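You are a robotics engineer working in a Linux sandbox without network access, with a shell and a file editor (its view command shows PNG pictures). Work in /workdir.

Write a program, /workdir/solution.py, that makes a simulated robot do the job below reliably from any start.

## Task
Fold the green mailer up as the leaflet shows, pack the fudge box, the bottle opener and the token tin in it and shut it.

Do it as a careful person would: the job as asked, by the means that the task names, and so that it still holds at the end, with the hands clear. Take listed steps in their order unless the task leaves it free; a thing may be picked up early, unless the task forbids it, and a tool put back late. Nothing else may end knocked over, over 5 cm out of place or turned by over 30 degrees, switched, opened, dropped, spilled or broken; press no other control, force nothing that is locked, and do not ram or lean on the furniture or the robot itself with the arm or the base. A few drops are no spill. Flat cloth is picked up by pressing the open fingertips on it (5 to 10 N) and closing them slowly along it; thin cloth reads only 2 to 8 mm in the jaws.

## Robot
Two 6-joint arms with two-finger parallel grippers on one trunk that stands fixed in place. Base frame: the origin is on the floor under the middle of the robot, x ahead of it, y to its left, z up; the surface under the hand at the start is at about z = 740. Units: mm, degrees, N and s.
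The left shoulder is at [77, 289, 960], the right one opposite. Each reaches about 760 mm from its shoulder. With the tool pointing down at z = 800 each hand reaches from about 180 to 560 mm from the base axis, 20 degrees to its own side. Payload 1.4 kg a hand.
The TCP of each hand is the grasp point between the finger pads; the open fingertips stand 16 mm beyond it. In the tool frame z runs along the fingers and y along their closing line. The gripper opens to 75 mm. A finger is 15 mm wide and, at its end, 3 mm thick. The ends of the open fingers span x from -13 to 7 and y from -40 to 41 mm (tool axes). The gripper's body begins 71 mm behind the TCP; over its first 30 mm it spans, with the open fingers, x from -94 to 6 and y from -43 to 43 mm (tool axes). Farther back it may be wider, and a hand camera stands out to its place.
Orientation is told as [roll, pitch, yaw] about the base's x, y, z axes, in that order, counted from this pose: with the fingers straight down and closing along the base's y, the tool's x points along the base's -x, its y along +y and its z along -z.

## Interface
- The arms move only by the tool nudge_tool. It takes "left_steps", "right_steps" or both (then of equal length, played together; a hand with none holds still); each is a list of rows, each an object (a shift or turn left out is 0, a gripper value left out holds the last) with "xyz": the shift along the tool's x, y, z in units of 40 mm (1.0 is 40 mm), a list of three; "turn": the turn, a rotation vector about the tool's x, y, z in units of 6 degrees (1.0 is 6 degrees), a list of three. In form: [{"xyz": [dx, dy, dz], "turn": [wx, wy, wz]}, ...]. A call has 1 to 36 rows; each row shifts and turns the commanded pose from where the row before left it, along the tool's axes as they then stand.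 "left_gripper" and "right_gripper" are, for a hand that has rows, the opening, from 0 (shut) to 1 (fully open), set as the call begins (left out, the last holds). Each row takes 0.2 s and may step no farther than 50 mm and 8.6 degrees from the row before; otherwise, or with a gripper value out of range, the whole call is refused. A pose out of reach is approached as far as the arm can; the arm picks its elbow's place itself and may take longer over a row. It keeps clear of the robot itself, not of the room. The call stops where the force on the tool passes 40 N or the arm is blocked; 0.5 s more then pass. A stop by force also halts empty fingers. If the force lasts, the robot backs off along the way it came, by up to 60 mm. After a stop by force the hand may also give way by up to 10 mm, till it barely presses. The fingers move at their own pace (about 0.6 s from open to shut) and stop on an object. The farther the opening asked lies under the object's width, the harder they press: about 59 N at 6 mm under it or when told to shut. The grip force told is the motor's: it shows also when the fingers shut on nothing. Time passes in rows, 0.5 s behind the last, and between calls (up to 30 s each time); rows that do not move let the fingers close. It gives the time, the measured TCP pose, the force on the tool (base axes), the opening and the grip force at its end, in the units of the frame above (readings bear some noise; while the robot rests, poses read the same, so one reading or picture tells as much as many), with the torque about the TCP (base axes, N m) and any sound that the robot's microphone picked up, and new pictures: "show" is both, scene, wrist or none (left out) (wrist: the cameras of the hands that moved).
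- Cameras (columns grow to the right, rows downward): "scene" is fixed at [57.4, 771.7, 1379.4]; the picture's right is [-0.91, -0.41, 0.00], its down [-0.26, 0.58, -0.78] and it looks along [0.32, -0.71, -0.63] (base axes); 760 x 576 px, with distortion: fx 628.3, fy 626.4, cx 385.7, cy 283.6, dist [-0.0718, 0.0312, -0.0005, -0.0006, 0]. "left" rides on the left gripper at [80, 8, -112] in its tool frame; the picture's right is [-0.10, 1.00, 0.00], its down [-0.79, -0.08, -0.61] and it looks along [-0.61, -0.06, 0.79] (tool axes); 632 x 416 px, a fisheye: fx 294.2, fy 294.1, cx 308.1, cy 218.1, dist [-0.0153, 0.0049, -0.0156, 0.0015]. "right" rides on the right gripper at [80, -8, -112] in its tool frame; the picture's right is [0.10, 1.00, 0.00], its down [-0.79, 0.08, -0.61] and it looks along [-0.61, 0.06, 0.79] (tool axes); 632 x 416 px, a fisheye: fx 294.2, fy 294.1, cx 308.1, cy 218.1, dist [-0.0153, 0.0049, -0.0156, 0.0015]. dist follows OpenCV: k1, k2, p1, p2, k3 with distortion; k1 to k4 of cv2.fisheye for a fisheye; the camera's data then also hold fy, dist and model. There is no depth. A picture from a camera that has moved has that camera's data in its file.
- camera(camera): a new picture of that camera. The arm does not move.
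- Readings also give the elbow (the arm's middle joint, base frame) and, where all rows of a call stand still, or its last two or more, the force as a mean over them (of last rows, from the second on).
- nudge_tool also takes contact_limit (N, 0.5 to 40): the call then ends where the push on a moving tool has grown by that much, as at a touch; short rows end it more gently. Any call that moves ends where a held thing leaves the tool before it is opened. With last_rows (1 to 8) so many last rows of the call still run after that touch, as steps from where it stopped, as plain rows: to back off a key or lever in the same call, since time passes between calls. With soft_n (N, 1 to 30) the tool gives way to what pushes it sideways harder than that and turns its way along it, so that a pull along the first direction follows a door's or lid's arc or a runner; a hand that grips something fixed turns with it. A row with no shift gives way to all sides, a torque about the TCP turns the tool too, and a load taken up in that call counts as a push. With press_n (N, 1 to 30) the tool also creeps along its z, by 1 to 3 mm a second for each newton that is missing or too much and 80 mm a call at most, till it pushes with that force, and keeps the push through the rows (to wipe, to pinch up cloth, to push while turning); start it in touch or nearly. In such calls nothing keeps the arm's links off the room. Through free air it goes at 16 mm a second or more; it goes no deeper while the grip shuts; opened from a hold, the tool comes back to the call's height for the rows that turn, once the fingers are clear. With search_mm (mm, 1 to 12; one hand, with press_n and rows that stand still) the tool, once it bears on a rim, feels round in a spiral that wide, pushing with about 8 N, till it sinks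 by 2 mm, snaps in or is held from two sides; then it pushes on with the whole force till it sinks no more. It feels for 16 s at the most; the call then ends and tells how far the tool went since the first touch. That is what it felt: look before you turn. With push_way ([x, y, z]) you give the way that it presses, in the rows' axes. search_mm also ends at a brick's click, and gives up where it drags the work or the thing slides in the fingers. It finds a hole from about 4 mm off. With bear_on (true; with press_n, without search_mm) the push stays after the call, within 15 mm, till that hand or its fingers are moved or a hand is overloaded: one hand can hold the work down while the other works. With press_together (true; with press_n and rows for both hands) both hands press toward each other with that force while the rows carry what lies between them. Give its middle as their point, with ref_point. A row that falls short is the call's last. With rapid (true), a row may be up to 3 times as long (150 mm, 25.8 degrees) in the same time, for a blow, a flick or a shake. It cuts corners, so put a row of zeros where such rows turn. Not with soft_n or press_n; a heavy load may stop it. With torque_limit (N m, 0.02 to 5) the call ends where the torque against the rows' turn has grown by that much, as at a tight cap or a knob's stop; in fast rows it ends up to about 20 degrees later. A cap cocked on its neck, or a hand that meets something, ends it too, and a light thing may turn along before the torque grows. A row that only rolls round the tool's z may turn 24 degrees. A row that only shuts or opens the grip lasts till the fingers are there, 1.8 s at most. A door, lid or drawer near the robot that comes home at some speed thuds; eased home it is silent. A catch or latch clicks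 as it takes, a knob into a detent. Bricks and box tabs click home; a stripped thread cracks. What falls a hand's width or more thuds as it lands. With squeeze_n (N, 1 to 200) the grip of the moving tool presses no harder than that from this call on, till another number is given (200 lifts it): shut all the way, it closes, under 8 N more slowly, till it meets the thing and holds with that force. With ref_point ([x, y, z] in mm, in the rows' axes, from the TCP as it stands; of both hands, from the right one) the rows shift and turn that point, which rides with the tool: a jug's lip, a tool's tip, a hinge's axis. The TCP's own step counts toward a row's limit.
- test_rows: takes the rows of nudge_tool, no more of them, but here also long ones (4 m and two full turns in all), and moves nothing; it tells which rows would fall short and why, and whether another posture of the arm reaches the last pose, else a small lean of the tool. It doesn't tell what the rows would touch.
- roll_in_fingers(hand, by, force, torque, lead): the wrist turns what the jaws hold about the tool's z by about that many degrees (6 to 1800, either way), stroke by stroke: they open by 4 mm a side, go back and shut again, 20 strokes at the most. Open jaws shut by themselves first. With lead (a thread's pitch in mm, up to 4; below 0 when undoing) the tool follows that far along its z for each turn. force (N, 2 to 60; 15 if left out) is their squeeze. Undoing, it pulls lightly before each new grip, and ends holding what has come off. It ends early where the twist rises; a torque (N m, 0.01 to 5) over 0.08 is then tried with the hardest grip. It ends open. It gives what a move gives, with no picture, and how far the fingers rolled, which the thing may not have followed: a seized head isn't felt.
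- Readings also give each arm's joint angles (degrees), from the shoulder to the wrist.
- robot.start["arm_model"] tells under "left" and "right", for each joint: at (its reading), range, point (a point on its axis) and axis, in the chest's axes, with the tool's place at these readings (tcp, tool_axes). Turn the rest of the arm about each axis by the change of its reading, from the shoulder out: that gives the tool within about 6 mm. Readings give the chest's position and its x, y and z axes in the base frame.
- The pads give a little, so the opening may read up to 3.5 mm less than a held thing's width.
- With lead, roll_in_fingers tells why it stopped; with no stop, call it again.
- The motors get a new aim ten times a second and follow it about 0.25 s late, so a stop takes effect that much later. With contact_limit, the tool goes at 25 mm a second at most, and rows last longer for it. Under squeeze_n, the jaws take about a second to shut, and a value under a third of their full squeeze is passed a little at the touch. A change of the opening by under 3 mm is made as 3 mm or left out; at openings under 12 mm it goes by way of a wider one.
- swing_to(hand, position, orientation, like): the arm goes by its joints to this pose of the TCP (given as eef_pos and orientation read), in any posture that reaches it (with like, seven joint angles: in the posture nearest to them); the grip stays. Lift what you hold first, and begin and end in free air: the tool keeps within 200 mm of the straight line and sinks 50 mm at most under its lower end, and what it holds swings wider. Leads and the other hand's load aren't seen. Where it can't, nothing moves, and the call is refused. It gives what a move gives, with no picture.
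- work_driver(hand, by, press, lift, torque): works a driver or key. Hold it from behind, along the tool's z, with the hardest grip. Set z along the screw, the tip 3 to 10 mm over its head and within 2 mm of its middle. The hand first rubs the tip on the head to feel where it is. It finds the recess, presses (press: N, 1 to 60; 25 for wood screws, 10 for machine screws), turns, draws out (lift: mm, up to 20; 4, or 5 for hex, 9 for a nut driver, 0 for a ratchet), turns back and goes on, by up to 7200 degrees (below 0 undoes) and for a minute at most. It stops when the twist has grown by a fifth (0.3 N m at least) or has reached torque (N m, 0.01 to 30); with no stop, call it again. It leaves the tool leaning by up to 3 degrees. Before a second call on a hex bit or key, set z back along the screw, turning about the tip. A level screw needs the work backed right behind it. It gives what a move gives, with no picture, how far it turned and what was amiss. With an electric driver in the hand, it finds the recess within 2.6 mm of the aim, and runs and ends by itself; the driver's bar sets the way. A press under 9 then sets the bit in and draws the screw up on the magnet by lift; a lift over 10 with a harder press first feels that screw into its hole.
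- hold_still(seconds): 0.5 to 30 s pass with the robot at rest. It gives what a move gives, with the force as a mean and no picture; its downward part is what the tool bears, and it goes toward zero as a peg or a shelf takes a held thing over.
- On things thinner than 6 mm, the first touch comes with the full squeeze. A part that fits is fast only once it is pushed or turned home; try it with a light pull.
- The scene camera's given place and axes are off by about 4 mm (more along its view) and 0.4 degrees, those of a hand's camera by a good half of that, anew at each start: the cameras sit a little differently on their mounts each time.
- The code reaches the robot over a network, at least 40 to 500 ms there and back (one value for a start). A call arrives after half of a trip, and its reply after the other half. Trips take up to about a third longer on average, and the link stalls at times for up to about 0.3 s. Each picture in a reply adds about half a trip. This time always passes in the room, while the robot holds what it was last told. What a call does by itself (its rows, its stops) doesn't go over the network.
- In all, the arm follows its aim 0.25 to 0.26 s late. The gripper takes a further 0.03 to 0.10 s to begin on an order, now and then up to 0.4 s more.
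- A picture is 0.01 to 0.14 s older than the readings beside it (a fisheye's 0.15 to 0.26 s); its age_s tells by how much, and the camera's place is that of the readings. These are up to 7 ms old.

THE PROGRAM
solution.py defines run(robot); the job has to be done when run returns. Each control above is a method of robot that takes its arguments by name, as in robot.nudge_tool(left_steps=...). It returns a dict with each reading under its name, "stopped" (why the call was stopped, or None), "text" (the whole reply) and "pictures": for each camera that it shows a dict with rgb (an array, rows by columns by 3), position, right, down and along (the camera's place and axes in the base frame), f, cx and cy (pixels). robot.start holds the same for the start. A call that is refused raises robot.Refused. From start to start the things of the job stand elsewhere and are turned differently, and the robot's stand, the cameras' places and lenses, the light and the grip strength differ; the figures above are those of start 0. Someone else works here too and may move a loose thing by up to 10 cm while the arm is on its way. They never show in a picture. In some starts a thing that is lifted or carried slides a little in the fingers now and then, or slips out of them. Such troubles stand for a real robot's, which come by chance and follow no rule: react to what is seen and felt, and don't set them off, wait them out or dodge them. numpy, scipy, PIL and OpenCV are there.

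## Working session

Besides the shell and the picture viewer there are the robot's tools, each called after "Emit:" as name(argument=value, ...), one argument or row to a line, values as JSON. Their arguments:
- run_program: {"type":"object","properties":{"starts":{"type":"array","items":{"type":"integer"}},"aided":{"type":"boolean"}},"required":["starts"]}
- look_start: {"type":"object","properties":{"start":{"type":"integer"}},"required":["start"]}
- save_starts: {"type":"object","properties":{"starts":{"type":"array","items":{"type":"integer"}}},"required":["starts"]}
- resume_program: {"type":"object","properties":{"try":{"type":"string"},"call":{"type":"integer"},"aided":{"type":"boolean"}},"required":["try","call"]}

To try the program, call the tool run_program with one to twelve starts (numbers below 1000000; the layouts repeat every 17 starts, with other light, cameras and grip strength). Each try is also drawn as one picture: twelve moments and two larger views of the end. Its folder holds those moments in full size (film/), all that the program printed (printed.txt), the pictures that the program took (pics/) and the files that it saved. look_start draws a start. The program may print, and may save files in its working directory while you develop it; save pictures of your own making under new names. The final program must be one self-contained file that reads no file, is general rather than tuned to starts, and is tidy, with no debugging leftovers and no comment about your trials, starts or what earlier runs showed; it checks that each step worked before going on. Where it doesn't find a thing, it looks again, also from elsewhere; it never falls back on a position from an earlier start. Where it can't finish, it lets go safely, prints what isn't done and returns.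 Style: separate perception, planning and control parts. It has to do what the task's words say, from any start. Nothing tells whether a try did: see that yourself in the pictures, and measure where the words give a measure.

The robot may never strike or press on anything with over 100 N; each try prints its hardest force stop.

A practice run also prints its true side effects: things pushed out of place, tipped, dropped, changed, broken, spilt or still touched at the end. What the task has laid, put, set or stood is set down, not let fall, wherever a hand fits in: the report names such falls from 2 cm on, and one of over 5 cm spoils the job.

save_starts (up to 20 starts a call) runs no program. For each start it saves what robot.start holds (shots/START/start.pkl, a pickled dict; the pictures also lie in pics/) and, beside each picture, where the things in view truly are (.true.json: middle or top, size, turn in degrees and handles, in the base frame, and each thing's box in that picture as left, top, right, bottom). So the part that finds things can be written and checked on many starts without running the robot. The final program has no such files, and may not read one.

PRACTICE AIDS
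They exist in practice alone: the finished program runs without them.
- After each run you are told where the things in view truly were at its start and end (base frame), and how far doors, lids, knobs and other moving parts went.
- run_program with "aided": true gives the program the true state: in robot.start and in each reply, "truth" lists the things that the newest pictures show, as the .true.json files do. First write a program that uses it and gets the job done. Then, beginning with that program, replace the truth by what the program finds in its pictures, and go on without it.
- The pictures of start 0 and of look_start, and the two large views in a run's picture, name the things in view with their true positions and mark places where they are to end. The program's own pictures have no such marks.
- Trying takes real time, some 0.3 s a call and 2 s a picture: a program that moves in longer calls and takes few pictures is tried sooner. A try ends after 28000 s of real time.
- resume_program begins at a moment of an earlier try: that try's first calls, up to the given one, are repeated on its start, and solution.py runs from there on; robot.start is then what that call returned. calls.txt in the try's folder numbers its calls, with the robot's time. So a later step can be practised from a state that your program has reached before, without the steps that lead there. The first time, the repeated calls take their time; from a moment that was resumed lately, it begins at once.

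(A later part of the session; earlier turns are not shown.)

```bash
cd /workdir && wc -l src/* x/dev.py x/cal.py && cat src/g_job.py
```

```text
   82 src/a_geom.py
   74 src/b_kin.py
   74 src/c_cam.py
   84 src/d_mailer.py
   36 src/d_things.py
   38 src/e_see.py
  265 src/f_ctl.py
   48 src/f_plan.py
  543 src/g_job.py
   57 x/dev.py
   61 x/cal.py
 1362 total


# ======================================================================
# Control: the steps of the job
# ======================================================================

UP = np.array([0.0, 0, 1])
TABLE_FRICTION = 0.55
PIN = 18


def wall_force(angle, lever=52, width=190):
    """The push that holds a crease at this angle."""
    return 2.26 * width * np.radians(0.45 * angle + 5.5) / lever


def drag_spots(box, target, edge):
    """A spot on the flat card for each hand: far apart, on the table and in reach all the way."""
    grid = np.mgrid[-210:211:15, -105:271:15].reshape(2, -1).T
    ring = 14 * np.array([[1, 0], [0, 1], [-1, 0], [0, -1]])
    spots = np.array([p for p in grid if on_blank(p + ring).all()])
    tracks = np.array([apply(b, np.column_stack([spots, 0 * spots[:, 0]]))[:, :2] for b in blend(box, target, np.linspace(0, 1, 5))])
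    on_base = (np.abs(spots) < [110, 70]).all(1)
    worth = []
    for side in (1, -1):
        far = np.linalg.norm(tracks - [60, 300 * side], axis=-1).max(0)
        worth.append(-2 * np.maximum(0, far - 500) - 60 * on_base - 1000 * (tracks[..., 0].min(0) < max(edge + 30, 305)))
    apart = np.minimum((tracks[:, :, None, 1] - tracks[:, None, :, 1]).min(0), 300)
    left, right = np.unravel_index((apart + worth[0][:, None] + worth[1] - 0.01 * np.abs(spots).sum(1)).argmax(), apart.shape)
    return spots[left], spots[right]


class Job:
    def __init__(self, rig):
        self.rig = rig
        self.box = None
        self.angles = {}

    def arm_at(self, side):
        """The arm on the robot's left (-1) or right (1)."""
        return self.rig.left if side == LEFT else self.rig.right

    def lift(self, *arms, by=60):
        """Straight up; the fingers part first, so that nothing clings to them."""
        self.rig.move({arm: shift(0, 0, by) @ arm.goal for arm in arms}, grips={arm: max(arm.width, 14) for arm in arms}, wait=3)

    def park(self, *arms):
        self.rig.travel({arm: hand([300, 380 if arm is self.rig.left else -380, 950]) for arm in arms})

    def come_down(self, poses, height=70, **options):
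        """From above along the fingers, and slowly for the last bit."""
        self.rig.move({arm: [shift(*p[:3, 2] * z / p[2, 2]) @ p for z in (height, 15)] for arm, p in poses.items()},
                      speed=180, rest=2, **options)
        self.rig.move({arm: shift(0, 0, 2) @ p for arm, p in poses.items()}, speed=40)

    def slide(self, spots, target, press=9):
        """Press a fingertip of each hand on the card, {arm: (spot, yaw)}, and carry it to the target pose."""
        boxes = blend(self.box, target, np.linspace(0, 1, 9))
        ways = {}
        for arm, (spot, yaw) in spots.items():
            track = np.array([apply(b, [*spot, BOARD]) for b in boxes])
            ways[arm] = hand(track, yaw, arm.easy_lean(track) + [0, 12 if arm is self.rig.left else -20])
        self.come_down({arm: way[0] for arm, way in ways.items()}, 110, grips={arm: 0 for arm in ways})
        self.rig.press({arm: -press * UP for arm in ways})
        self.rig.move({arm: way[1:] for arm, way in ways.items()}, speed=70, rest=2,
                      push={arm: press * (TABLE_FRICTION * unit(np.diff(way[:, :3, 3], axis=0)) - UP) for arm, way in ways.items()})
        for arm in ways: note("slid", arm, Bench(np.eye(4)))
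        self.rig.move({arm: shift(0, 0, 6) @ arm.pose for arm in ways}, speed=40)
        self.lift(*ways, by=110)
        self.box = target

    def turn_sideways(self):
        self.edge = 325
        target = flat_pose(425, 0, 0)
        for _ in range(5):
            off = gap(target, self.box)
            if np.linalg.norm(off[:2]) < 15 and abs(off[5]) < 5:
                return
            stage = blend(self.box, target, min(1, 65 / abs(off[5])))
            left, right = drag_spots(self.box, stage, self.edge)
            log(left, right)
            self.slide({self.rig.left: (left, -30), self.rig.right: (right, 30)}, stage)
            self.locate()

    def pinch_up(self, arm, bench, edge, out, span, yaw, lean, squeeze=8, tilts=(26, 38)):
        """Raise a flat flap a little: one pad takes its edge, the other stands on the card behind its crease."""
        rig = self.rig
        edge, out = np.array([*edge, 0.0]), np.array([*out, 0.0])
        axis, heel = np.cross(out, UP), edge - span * out + BOARD * UP

        def stance(width, tilt, back=0):
            return bench.place(turn_about(heel, tilt * axis) @ hand(heel + (width / 2 - back) * out, yaw, lean))

        above = stance(75, -2, (75 - span) * 0.4)
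        rig.move({arm: [shift(0, 0, z) @ above for z in (60, 12)]}, grips={arm: 75}, rest=2, squeeze_n=squeeze)
        rig.settle(arm)
        rig.move({arm: above}, speed=30, rest=0)
        rig.press({arm: -5 * UP}, 0.3)
        note("landed", arm, bench)
        rig.grip({arm: span})
        note("gathered", arm, bench)
        heel += ((bench.tip(arm) - heel) @ out - span / 2) * out
        rig.move({arm: stance(span, -2)}, push={arm: -6 * UP}, rest=0)
        rig.press({arm: bench.wrench(-18 * UP, -8 * out)}, 0.6)
        on_heel = bench.wrench(-18 * UP - 3 * out, -span / 2 * out)
        for top in tilts:
            rig.grip({arm: span - 6})
            note("shut", arm, bench)
            rig.move({arm: [stance(span, t) for t in np.linspace(0, top, 4)[1:]]}, push={arm: on_heel}, speed=150)
            note("tilted", arm, bench)
            if top < tilts[-1]:
                rig.move({arm: [stance(75, top), stance(75, top / 2), stance(75, 0)]}, grips={arm: 75}, speed=100,
                         push={arm: bench.wrench(-18 * UP, -25 * out)})
                note("again", arm, bench)
                rig.move({arm: stance(span, 0)}, push={arm: bench.wrench(-18 * UP, -25 * out)}, rest=0)
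        rig.grip({arm: 75}, squeeze_n=200)
        rig.move({arm: shift(*bench.vector(25 * out + 60 * UP)) @ arm.goal}, speed=100)
        note("pinched", arm, bench)

    def sweep(self, worker, poses, forces, holder, stand, speed=60, rest=1):
        """One hand pushes along poses while the other pins the base against that push."""
        forces = np.zeros((len(poses), 3)) + forces
        return self.rig.move({worker: poses, holder: [stand] * len(poses)}, speed=speed, rest=rest,
                             push={worker: forces, holder: forces * [-1, -1, 0] - PIN * UP})

    def drive(self, worker, poses, forces, holder, stand, bench, stride=2, gain=0.15):
        """Sweep in short stretches, and push harder or softer by how far the hand lags after each."""
        extra = aside = 0
        for first in range(0, len(poses), stride):
            part = slice(first, first + stride)
            ways = unit(forces[part])
            self.sweep(worker, poses[part], forces[part] + extra * ways + aside * bench.vector([1, 0, 0]), holder, stand, 70)
            note(f"drive {extra:.1f} {aside:.1f}", worker, bench)
            lag = gap(worker.goal, worker.pose)[:3]
            extra = np.clip(extra + gain * lag @ ways[-1], -2, 9)
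            aside = np.clip(aside + 0.1 * lag @ bench.vector([1, 0, 0]), -3, 3)

    def push_wall(self, name, angles, bench, worker, grip, holder, stand, along=0, rest=3):
        """Push a long wall through these angles, near its top."""
        def tip(angle):
            return on_panel(name, {name: angle}, [along, np.sign(PANELS[name][1][1]) * 111, -3.2])

        forces = [wall_force(a) * unit(tip(a + 1) - tip(a - 1)) if a > before else np.zeros(3)
                  for a, before in zip(angles, [2 * angles[0] - angles[1], *angles])]
        self.sweep(worker, bench.hand([tip(a) for a in angles], *grip), bench.vector(forces), holder, stand, 70, rest)
        note("pushed", worker, bench)

    def flatten(self, name, bench, worker, grips, holder, stand, along=0):
        """Press a long wall that leans far in almost flat, so that it springs back to upright."""
        def tip(angle):
            return on_panel(name, {name: angle}, [along, np.sign(PANELS[name][1][1]) * 112, -2])

        angles = np.array([148, 154, 160, 160, 160, 160])
        forces = [(wall_force(a) + 0.3 * (a - 138)) * unit(tip(a + 1) - tip(a - 1)) for a in angles]
        self.drive(worker, bench.hand([tip(a) for a in angles], *grips), bench.vector(forces), holder, stand, bench, 1, 0.4)

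    def dwell(self, seconds=5):
        """A crease that is held for some seconds springs back less."""
        self.rig.take(self.rig.robot.hold_still(seconds=seconds))
        note("held")

    def sideways_bench(self):
        """With +x toward the robot; also the arms by the front wall and by the lid."""
        near = -np.sign(self.box[0, 0])
        return Bench(self.box, near), self.arm_at(-near), self.arm_at(near)

    def loosen_ends(self):
        bench, by_front, by_lid = self.sideways_bench()
        self.rig.move({by_lid: bench.hand([0, 260, 110], 180, (15, 10))})
        self.pinch_up(by_front, bench, (30, -121.8), (0, -1), 67, 180, (22, 0))
        self.rig.move({by_front: bench.hand([30, -110, 110], 180, (15, -30))})
        self.locate()
        need("front wall", 8)
        self.pinch_up(by_lid, self.sideways_bench()[0], (0, 294.4), (0, 1), 65, 180, (22, 0))
        self.locate()
        need("tuck flap", 8)

    def fold_back(self):
        bench, holder, worker = self.sideways_bench()
        grip, stand = (180, (8, 52)), bench.hand([12, -32, 2], 180, (12, -52))
        self.come_down({worker: bench.hand([0, 307, 3], *grip), holder: stand}, 70, grips={worker: 0, holder: 0})
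        self.rig.press({holder: -PIN * UP})
        self.sweep(worker, bench.hand([[0, 307, 5], [0, 282, 5]], *grip), bench.vector([0, -1, 0]), holder, stand, 40, 2)
        note("under", worker, bench)
        tips = [on_panel("tuck", {"back": 42 * t, "lid": 18 * t, "tuck": 15 + 10 * t}, [0, 294.4, -3.2])
                - 14 * unit([0, 0.7, 1]) for t in np.linspace(0.15, 1, 7)]
        self.sweep(worker, bench.hand(tips, *grip), 0, holder, stand, 80)
        note("raised", worker, bench)
        tips = [on_panel("lid", {"back": b, "lid": l}, [0, y, -3.2]) for b, l, y in ((52, 18, 215), (60, 14, 170), (68, 8, 130))]
        self.sweep(worker, bench.hand(tips, *grip), bench.vector([[0, -1, 0.5], [0, -2.5, 0.5], [0, -4, 1]]), holder, stand, 80)
        note("slid", worker, bench)
        self.push_wall("back", np.linspace(75, 140, 6), bench, worker, grip, holder, stand, rest=0)
        self.flatten("back", bench, worker, (180, (8, 40)), holder, stand)
        self.push_wall("back", [140, 120, 100, 85, 70], bench, worker, grip, holder, stand, rest=0)
        self.rig.move({worker: bench.hand([0, 130, 50], *grip), holder: shift(*bench.vector([0, -100, 70])) @ holder.goal},
                      grips={holder: 14}, wait=3)
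        self.angles.update(back=90, lid=-10, tuck=18)
        self.locate()

    def fold_front(self):
        bench, worker, stop = self.sideways_bench()
        stand = bench.hand([30, 65, 0], 180, (10, 45))
        # wall angle, lean of the hand, the fingertips' y and z, force along y and z
        way = np.array([[19, 16, -136, 5, 0, 0], [19, 16, -120, 5, 4, 0], [27, 13, -118, 11, 6, 0],
                        [36, 10, -115, 17, 6, 0], [48, 6, -108, 25, 6, 0], [60, 3, -98, 32, 6, -0.5],
                        [75, 0, -83, 39, 6, -1], [90, 0, -67, 44, 6, -1.5], [105, 0, -49, 48, 7, -2],
                        [118, 10, -35, 47, 7.5, -3], [130, 20, -27, 42, 7.5, -5], [141, 28, -20, 35, 7.5, -7]])
        poses = bench.hand(np.column_stack([30 + 0 * way[:, 0], way[:, 2:4]]), 180, np.column_stack([15 + 0 * way[:, 0], -way[:, 1]]))
        forces = bench.vector(np.column_stack([0 * way[:, 0], way[:, 4:]]))
        self.come_down({worker: poses[0], stop: stand}, 45, grips={worker: 0, stop: 0})
        self.rig.press({stop: -PIN * UP})
        self.drive(worker, poses[1:], forces[1:], stop, stand, bench)
        self.flatten("front", bench, worker, (180, (15, -28)), stop, stand, 30)
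        self.push_wall("front", [140, 120, 100, 85, 70], bench, worker, (180, (15, -25)), stop, stand, 30, 0)
        self.rig.move({worker: bench.hand([30, -130, 110], 180, (15, -20)), stop: shift(*bench.vector([0, 90, 70])) @ stop.goal}, wait=2)
        self.angles.update(front=92)
        self.locate()

    def turn_square(self):
        bench, other, arm = self.sideways_bench()
        hold = bench.hand([45, -63, 42], 180, (6, -5))
        self.rig.move({arm: [bench.hand([40, 200, 275], 180, (15, 45)), bench.hand([55, -50, 270], 180, (20, 35)),
                             bench.hand([50, -63, 170], 180, (12, 0)), shift(0, 0, 60) @ hold],
                       other: [bench.hand([0, -330, 150], 180, (10, -10))] * 4}, speed=220)
        self.rig.move({arm: [shift(0, 0, 40) @ hold, hold]}, grips={arm: 45}, speed=120, rest=2)
        self.rig.grip({arm: 0})
        note("gripped", arm, bench)
        target = flat_pose(400, 0, -90)
        box, self.box = self.box, target
        self.rig.move({arm: blend(box, target, np.linspace(0, 1, 7)) @ inv(box) @ hold}, speed=120, rest=2)
        self.rig.grip({arm: 40})
        self.lift(arm)
        self.locate()

    def pin_base(self, side):
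        """The other arm pins the base at its far end, while the arm on this side works."""
        holder = self.arm_at(-side)
        stand = Bench(self.box, -side).hand([48, -22, 2], 90, (13, -16))
        self.rig.move({holder: shift(0, 0, 110) @ stand}, grips={holder: 0}, speed=200, rest=0)
        self.come_down({holder: stand}, 50)
        self.rig.press({holder: -PIN * UP})
        return holder, stand

    def fold_ears(self, side):
        bench, worker = Bench(self.box, side), self.arm_at(side)
        self.rig.move({worker: bench.hand([200, -10, 110], 35, (30, -10))}, grips={worker: 0})
        holder, stand = self.pin_base(side)
        # ear angle, the hand's yaw and lean
        for wall, way, grips in (("back", 1, [[-58, 50, 33, 0], [0, 45, 33, -3], [45, 30, 27, -28], [90, 22, 20, -38], [135, 22, 20, -38]]),
                                 ("front", -1, [[-58, 20, 25, -15], [90, 20, 22, -5], [135, 20, 27, 0]])):
            ear, grips = (wall + " ear", 1), np.array(grips)

            def tip(angle, lever=40):
                return on_panel(ear, {wall: 88, ear: angle}, [95 + lever, way * 75, -6])

            def pose(angle, lever=40):
                yaw, *lean = [np.interp(angle, grips[:, 0], column) for column in grips.T[1:]]
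                return bench.hand(tip(angle, lever), yaw, lean)

            start = pose(-58, 47)
            self.sweep(worker, [shift(*bench.vector(v)) @ start for v in ([75, -35 * way, 45], [45, 0, 15], [0, 0, 0])], 0, holder, stand, 140, 0)
            angles = np.linspace(-35, 135, 11)
            forces = [bench.vector(wall_force(a + 25, 40, 36) * unit((tip(a + 1) - tip(a - 1)) * [1, 1, 0])) for a in angles]
< truncated lines 277-293 >
...) for z in (70, 40, 0)],
                  worker: bench.hand([[255, -15, z] for z in (110, 60, 25)], 90, lean)}, grips={holder: 45, worker: 0}, rest=2)
        rig.grip({holder: 0})
        in_hand = inv(holder.pose) @ self.box
        rig.move({holder: far.place(turn_about([98, 0, 0], [0, 8, 0]) @ hold)}, push={holder: 1.0 * UP}, speed=60)
        note("tipped", holder, far)
        rig.move({worker: bench.hand([[245, -15, 9], [216, -15, 9]], 90, lean)}, speed=60)
        note("under", worker, bench)
        rig.move({holder: far.place(hold)}, speed=60)
        self.box = laid_flat(holder.pose @ in_hand)
        bench = Bench(self.box, side)
        rig.grip({holder: 30})
        log(self.box[:2, 3], yaw_of(self.box))
        note("down", holder, far)
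        self.lift(holder, by=40)
        holder, stand = self.pin_base(side)
        tips = [on_panel(inner, {outer: 45 * t, top: 17 * t, inner: 15 * t}, [228.7, -15, -3.2])
                - 13 * unit([0.6, 0, 1]) for t in np.linspace(0.25, 1, 5)]
        self.sweep(worker, bench.hand(tips + [[125, -15, 75]], 90, lean), bench.vector([-1, 0, 0.5]), holder, stand, 70)
        note("raised", worker, bench)
        self.held = stand

    def roll_side(self, side):
        rig, worker, holder, stand, bench = self.rig, self.arm_at(side), self.arm_at(-side), self.held, Bench(self.box, side)

        def straddle(width, tilt, height, out=0):
            toe = np.array([100.5 + out, -20, height])
            return bench.place(turn_about(toe, [0, tilt, 0]) @ hand(toe - [width / 2, 0, 0], 90, (0, -16)))

        rig.grip({worker: 47})
        self.sweep(worker, [straddle(47, 48, 53, 8)], bench.vector([-2, 0, 0]), holder, stand, 80)
        note("upright", worker, bench)
        self.sweep(worker, [straddle(47, 32, 53, 2), straddle(47, 18, 54)], bench.vector([-1, 0, -1.5]), holder, stand, 80, 2)
        note("rolled", worker, bench)
        push = np.array([-1, 0, -2.0])
        for tilt, height in ((12, 52), (5, 44), (0, 33)):
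            push[0] += 0.25 * (gap(worker.goal, worker.pose)[:3] @ bench.vector([1, 0, 0]))
            self.sweep(worker, [straddle(47, tilt, height)], bench.vector(push), holder, stand, 60, 2)
            note(f"down {push[0]:.1f}", worker, bench)
            push += [-0.7, 0, -0.7]
        rig.move({worker: straddle(28, -3, 16)}, push={worker: bench.vector([-2, 0, -4])}, speed=40, grips={worker: 28}, rest=1)
        note("near", worker, bench)
        rig.move({worker: straddle(11, 0, 20)}, push={worker: bench.vector([-1, 0, 0])}, speed=30, grips={worker: 0}, rest=3)
        note("shut", worker, bench)
        rig.move({worker: straddle(11, -5, 18)}, push={worker: -8 * UP}, speed=30, grips={worker: 0}, squeeze_n=16)
        note("tilt", worker, bench)
        rig.move({worker: straddle(11, -3, 9)}, push={worker: -18 * UP}, speed=15)
        note("dragged", worker, bench)
        rig.move({worker: straddle(11, 0, 18)}, grips={worker: 45}, rest=3)
        note("open", worker, bench)
        rig.grip({worker: 0}, squeeze_n=9)
        note("felt", worker, bench)
        rig.grip({worker: 45}, squeeze_n=200)
        rig.move({worker: straddle(11, 5, 85)})
        note("up", worker, bench)
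        self.come_down({worker: bench.hand([92, -15, 65], 50, (14, -16))}, 22, grips={worker: 0})
        rig.press({worker: -20 * UP})
        note("pressed", worker, bench)
        self.lift(worker, holder, by=100)
        self.angles.update(back=87.5, front=87.5)
        self.locate()

    def hover(self, arm, pose, height=70):
        self.rig.travel({arm: shift(0, 0, height) @ pose}, grips={arm: 75})

    def take_up(self, arm, item, grip):
        """Close the fingers on the item; False if they hold nothing."""
        rig, pick = self.rig, item.pose @ grip
        rig.move({arm: shift(0, 0, 24) @ pick}, grips={arm: min(75, item.grip_width + 28)}, rest=2)
        rig.settle(arm)
        rig.move({arm: pick}, speed=45, rest=2)
        note("at item", arm, Bench(item.pose))
        rig.grip({arm: 0}, squeeze_n=30)
        rig.grip({arm: 0})
        note("gripped", arm, Bench(item.pose))
        if abs(arm.width - item.grip_width) < 6:
            return True
        self.set_free(arm, 75)
        return False

    def set_free(self, arm, width):
        self.rig.move({arm: [arm.goal @ shift(0, 0, -z) for z in (30, 75)]}, grips={arm: width}, wait=3, squeeze_n=200)

    def drag_item(self, arm, item, spot):
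        """Pull an item that lies too far off for a grip, with the fingertips on its top."""
        track = np.linspace([*item.pose[:2, 3], TABLE_Z + item.height], [*spot, TABLE_Z + item.height], 5)
        way = hand(track, arm.bearing(track[0]), arm.easy_lean(track))
        way = shift(0, 0, 3) @ way @ shift(-5, 0, 0)
        self.rig.travel({arm: shift(0, 0, 50) @ way[0]}, grips={arm: 0})
        self.rig.move({arm: shift(0, 0, 14) @ way[0]}, rest=2)
        self.rig.settle(arm)
        self.rig.move({arm: way[0]}, speed=40)
        self.rig.press({arm: -6 * UP}, 0.3)
        note("on item", arm, Bench(item.pose))
        self.rig.move({arm: way[1:]}, push={arm: 6 * (TABLE_FRICTION * unit(track[-1] - track[0]) - UP)}, speed=80)
        item.pose = shift(*(arm.pose - way[0])[:2, 3], 0) @ item.pose
        self.lift(arm, by=70)

    def move_aside(self, arm, item, keep_out):
        """Bring an item to a free spot within easy reach."""
        others = np.vstack([i.footprint() for i in self.items if i is not item] + [footprint(self.box, self.angles)])
        spot = free_spot(item, arm, self.table, keep_out, others)
        targets = np.array([flat_pose(*spot, yaw_of(item.pose) + turn) for turn in (0, 45, -45, 90, -90)])
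        plan = plan_carry(arm, item, item.grips(np.arange(-32, 33, 8)), targets)
        log("aside", item.name, spot, plan is not None)
        if plan is None:
            return self.drag_item(arm, item, spot)
        grip, target = plan
        self.hover(arm, item.pose @ grip, 50)
        if self.take_up(arm, item, grip):
            self.rig.move({arm: shift(0, 0, 42) @ arm.goal})
            self.rig.travel({arm: shift(0, 0, 42) @ target @ grip}, speed=150)
            self.rig.move({arm: shift(0, 0, 12) @ target @ grip}, rest=0)
            self.rig.move({arm: shift(0, 0, -1) @ target @ grip}, speed=40, rest=2)
            item.pose = target
            self.set_free(arm, item.grip_width + 20)

    def put_in(self, arm, item, grip, slot):
        """Carry the item over the wall and set it down on the floor of the box."""
        rig = self.rig
        if not self.take_up(arm, item, grip):
            return
        grip = inv(item.pose) @ arm.pose
        tilt = turn_about(slot[:3, 3], [item.tilt, 0, 0])
        place = shift(0, 0, abs(np.sin(np.radians(item.tilt))) * item.grip_width / 2) @ tilt @ slot @ grip
        above = tilt @ shift(0, 0, 82) @ inv(tilt) @ place
        beside = shift(item.side * 175 - above[0, 3], -25 - above[1, 3], 0) @ above
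        rig.move({arm: shift(0, 0, 42) @ arm.goal}, rest=0)
        rig.travel({arm: self.box @ beside}, speed=150)
        rig.move({arm: self.box @ above}, rest=2)
        note("above", arm, Bench(self.box))
        rig.settle(arm)
        rig.move({arm: self.box @ blend(place, above, 0.27)}, speed=70, rest=2)
        rig.settle(arm)
        note("in", arm, Bench(self.box))
        rig.move({arm: self.box @ shift(0, 0, -1) @ place}, speed=40, rest=2)
        note("down", arm, Bench(self.box))
        item.pose = self.box @ slot
        rig.move({arm: self.box @ above}, grips={arm: arm.width + 7}, wait=3, speed=90, squeeze_n=200)
        rig.move({arm: self.box @ shift(item.side * 70, -15, 30) @ beside}, speed=200)

    def pack(self, number):
        item = self.items[number]
        arm = self.arm_at(item.side)
        slots = np.array([frame(rot([0, 0, turn]), (item.slot[0] * self.items[-1].side, item.slot[1], BOARD)) for turn in item.turns])
        self.park(*self.rig.arms)
        for _ in range(8):
            self.find_item(arm, item)
            local = apply(inv(self.box), item.pose[:3, 3])
            log(item.name, "at", local, yaw_of(inv(self.box) @ item.pose))
            if (np.abs(local[:2]) < [85, 54]).all():
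                return
            plan = plan_carry(arm, item, item.grips([0]), self.box @ slots, -item.side * self.box[:3, 0])
            if plan is None:
                self.move_aside(arm, item, footprint(self.box, self.angles, 70))
            else:
                self.hover(arm, item.pose @ plan[0])
                self.put_in(arm, item, plan[0], inv(self.box) @ plan[1])
        raise Trouble(f"the {item.name} is not in the mailer")

    def steer(self, ways, forces, bench, gain=0.15):
        """Follow poses one by one, {arm: poses}; the expected forces are trimmed by how far each hand lags."""
        trim = {arm: np.zeros(3) for arm in ways}
        for i in range(max(len(way) for way in ways.values())):
            self.rig.move({arm: way[i] for arm, way in ways.items()}, push={arm: forces[arm][i] + trim[arm] for arm in ways}, speed=70)
            for arm in ways:
                trim[arm] = np.clip(trim[arm] + gain * gap(arm.goal, arm.pose)[:3], -4, 4)
                note(f"steer {np.round(trim[arm] @ bench.frame[:3, :3], 1)}", arm, bench)

    def crease_lid(self):
        """Press the lid down once, so that it will stay half shut when the wings are in."""
        rig, arm, bench = self.rig, self.arm_at(RIGHT), Bench(self.box)

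        def pose(lid, along, lean):
            return bench.hand(on_panel("tuck" if along > 115 else "lid", {"back": 89, "lid": lid, "tuck": 15}, [25, 122 + along, -4]), 22, lean)

        stages = [(-10, 160, (50, -3)), (12, 152, (42, 0)), (35, 118, (32, 0)), (55, 100, (22, -5)), (72, 92, (15, -10)), (88, 90, (15, -10))]
        start = shift(*bench.vector([0, 14, 0])) @ pose(*stages[0])
        rig.travel({arm: shift(*bench.vector([110, -10, 25])) @ start}, grips={arm: 0})
        rig.move({arm: [shift(*bench.vector([30, 0, 25])) @ start, start]})
        for stage in stages:
            rig.move({arm: pose(*stage)}, push={arm: -max(0, stage[0] / 25) * UP}, speed=80)
            note("creasing", arm, bench)
        self.dwell()
        rig.move({arm: bench.hand([25, -31, 150], 22, (20, -10))}, speed=60)
        rig.move({arm: bench.hand([140, -40, 190], 60, (25, -25))})
        self.angles.update(lid=50)
        self.locate()

    def fold_wings(self):
        rig, wing = self.rig, ("wing", 1)
        benches = {self.arm_at(side): Bench(self.box, side) for side in (LEFT, RIGHT)}
        leans = {rig.left: 36, rig.right: 32}

        def hold(arm, lid, angle):
            on_wing = inv(panel_poses({"back": 90})[wing]) @ hand([122, 59, 136], 180, (leans[arm], 0))
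            return benches[arm].place(panel_poses({"back": 89, "lid": lid, wing: angle})[wing] @ on_wing)

        def go(stages, down=0, **options):
            rig.move({arm: [hold(arm, *stage) for stage in stages] for arm in benches}, push={arm: -down * UP for arm in benches}, **options)
            for arm, b in benches.items(): note("wing", arm, b)

        rig.travel({arm: hold(arm, 48, 0) @ shift(15, 0, -70) for arm in benches}, grips={arm: 70 for arm in benches})
        go([(48, 0)], speed=80, rest=2)
        rig.grip({arm: 0 for arm in benches})
        self.box = flat_pose(430, 0, -90)
        benches = {self.arm_at(side): Bench(self.box, side) for side in (LEFT, RIGHT)}
        go([(40, 0)], 1, speed=60)
        go([(13, 0)], 3, speed=100)
        go([(13, a) for a in np.linspace(0, 50, 4)], 3, speed=120)
        go([(13, a) for a in np.linspace(50, 95, 4)], 3, speed=120, rest=2)
        go([(25, 95)], 2, speed=100)
        go([(39, 93)], 1, speed=100, rest=2)
        self.angles.update({"lid": 40, ("wing", 1): 88, ("wing", -1): 88})
        rig.move({arm: arm.goal @ shift(0, 0, -30) for arm in benches}, grips={arm: 16 for arm in benches}, wait=3, speed=60)
        for arm, b in benches.items(): note("let go", arm, b)
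        rig.move({arm: [shift(*b.vector([40, 0, 0])) @ arm.goal, b.hand([185, -50, 150], 90, (20, -45))] for arm, b in benches.items()})
        self.locate()

    def tuck_in(self):
        rig, worker, stop, bench = self.rig, self.arm_at(LEFT), self.arm_at(RIGHT), Bench(self.box)
        stand = bench.hand([-10, 67, 42], 192, (43, 9))

        def tip(lid, angle):
            return on_panel("tuck", {"back": 89, "lid": lid, "tuck": angle}, [0, 279, -3])

        def pose(lid, angle):
            return bench.hand(tip(lid, angle), 0, (-12, -np.interp(lid + angle, [60, 160], [15, 32])))

        def force(lid, angle, on_lid):
            levers = np.array([tip(lid + 1, angle) - tip(lid - 1, angle), tip(lid, angle + 1) - tip(lid, angle - 1)])[:, 1:] / np.radians(2)
            return [0, *np.linalg.solve(levers, [on_lid, wall_force(angle, 1, 165)])]

        # lid, tuck, torque on the lid in N mm
        stages = [(52, 10, 190), (60, 18, 240), (62, 30, 240), (62, 46, 220), (60, 62, 160), (57, 78, 100), (54, 93, 80),
                  (53, 106, 100), (55, 114, 200), (61, 114, 300), (67, 113, 330)]
        aside = bench.hand([165, 75, 70], 170, (43, -5))
        rig.travel({stop: aside, worker: shift(*bench.vector([-70, -10, 35])) @ pose(38, 0)}, grips={stop: 0, worker: 0}, rest=0)
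        rig.move({stop: [shift(*bench.vector([x, 12, 0])) @ stand for x in (90, 0)],
                  worker: [shift(0, 0, z) @ pose(40, 0) for z in (30, 10)]}, rest=2)
        rig.move({stop: stand, worker: pose(45, 0)}, speed=50)
        forces = np.array([force(*stage) for stage in stages])
        log(forces)
        self.steer({worker: [pose(*stage[:2]) for stage in stages], stop: [stand] * len(stages)},
                   {worker: bench.vector(forces), stop: bench.vector(forces * [0, -1, 0])}, bench)
        rig.move({worker: [shift(*bench.vector(v)) @ worker.goal for v in ([0, -14, 4], [0, -30, 25], [0, -30, 80])],
                  stop: [stand, shift(*bench.vector([0, 12, 0])) @ stand, aside]}, speed=100)
        self.angles.update(lid=68, tuck=104)
        self.locate()

    def shut_lid(self):
        rig, worker, bench = self.rig, self.arm_at(LEFT), Bench(self.box)
        grip = 0, (-6, -15)
        rig.move({worker: bench.hand([0, -35, 135], *grip)}, grips={worker: 0})
        for z, force in ((100, 3), (85, 5), (72, 6), (62, 7)):
            rig.move({worker: bench.hand([0, -35, z], *grip)}, push={worker: -force * UP}, speed=40)
            note("shutting", worker, bench)
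        self.dwell()
        self.lift(worker, by=100)
        self.dwell()
        self.locate()

    STEPS = ["turn_sideways", "loosen_ends", "fold_back", "fold_front", "turn_square", "fold_ears 1", "fold_ears -1", "raise_side 1", "roll_side 1", "raise_side -1", "roll_side -1",
             "pack 0", "pack 1", "pack 2", "crease_lid", "fold_wings", "tuck_in", "shut_lid"]
```

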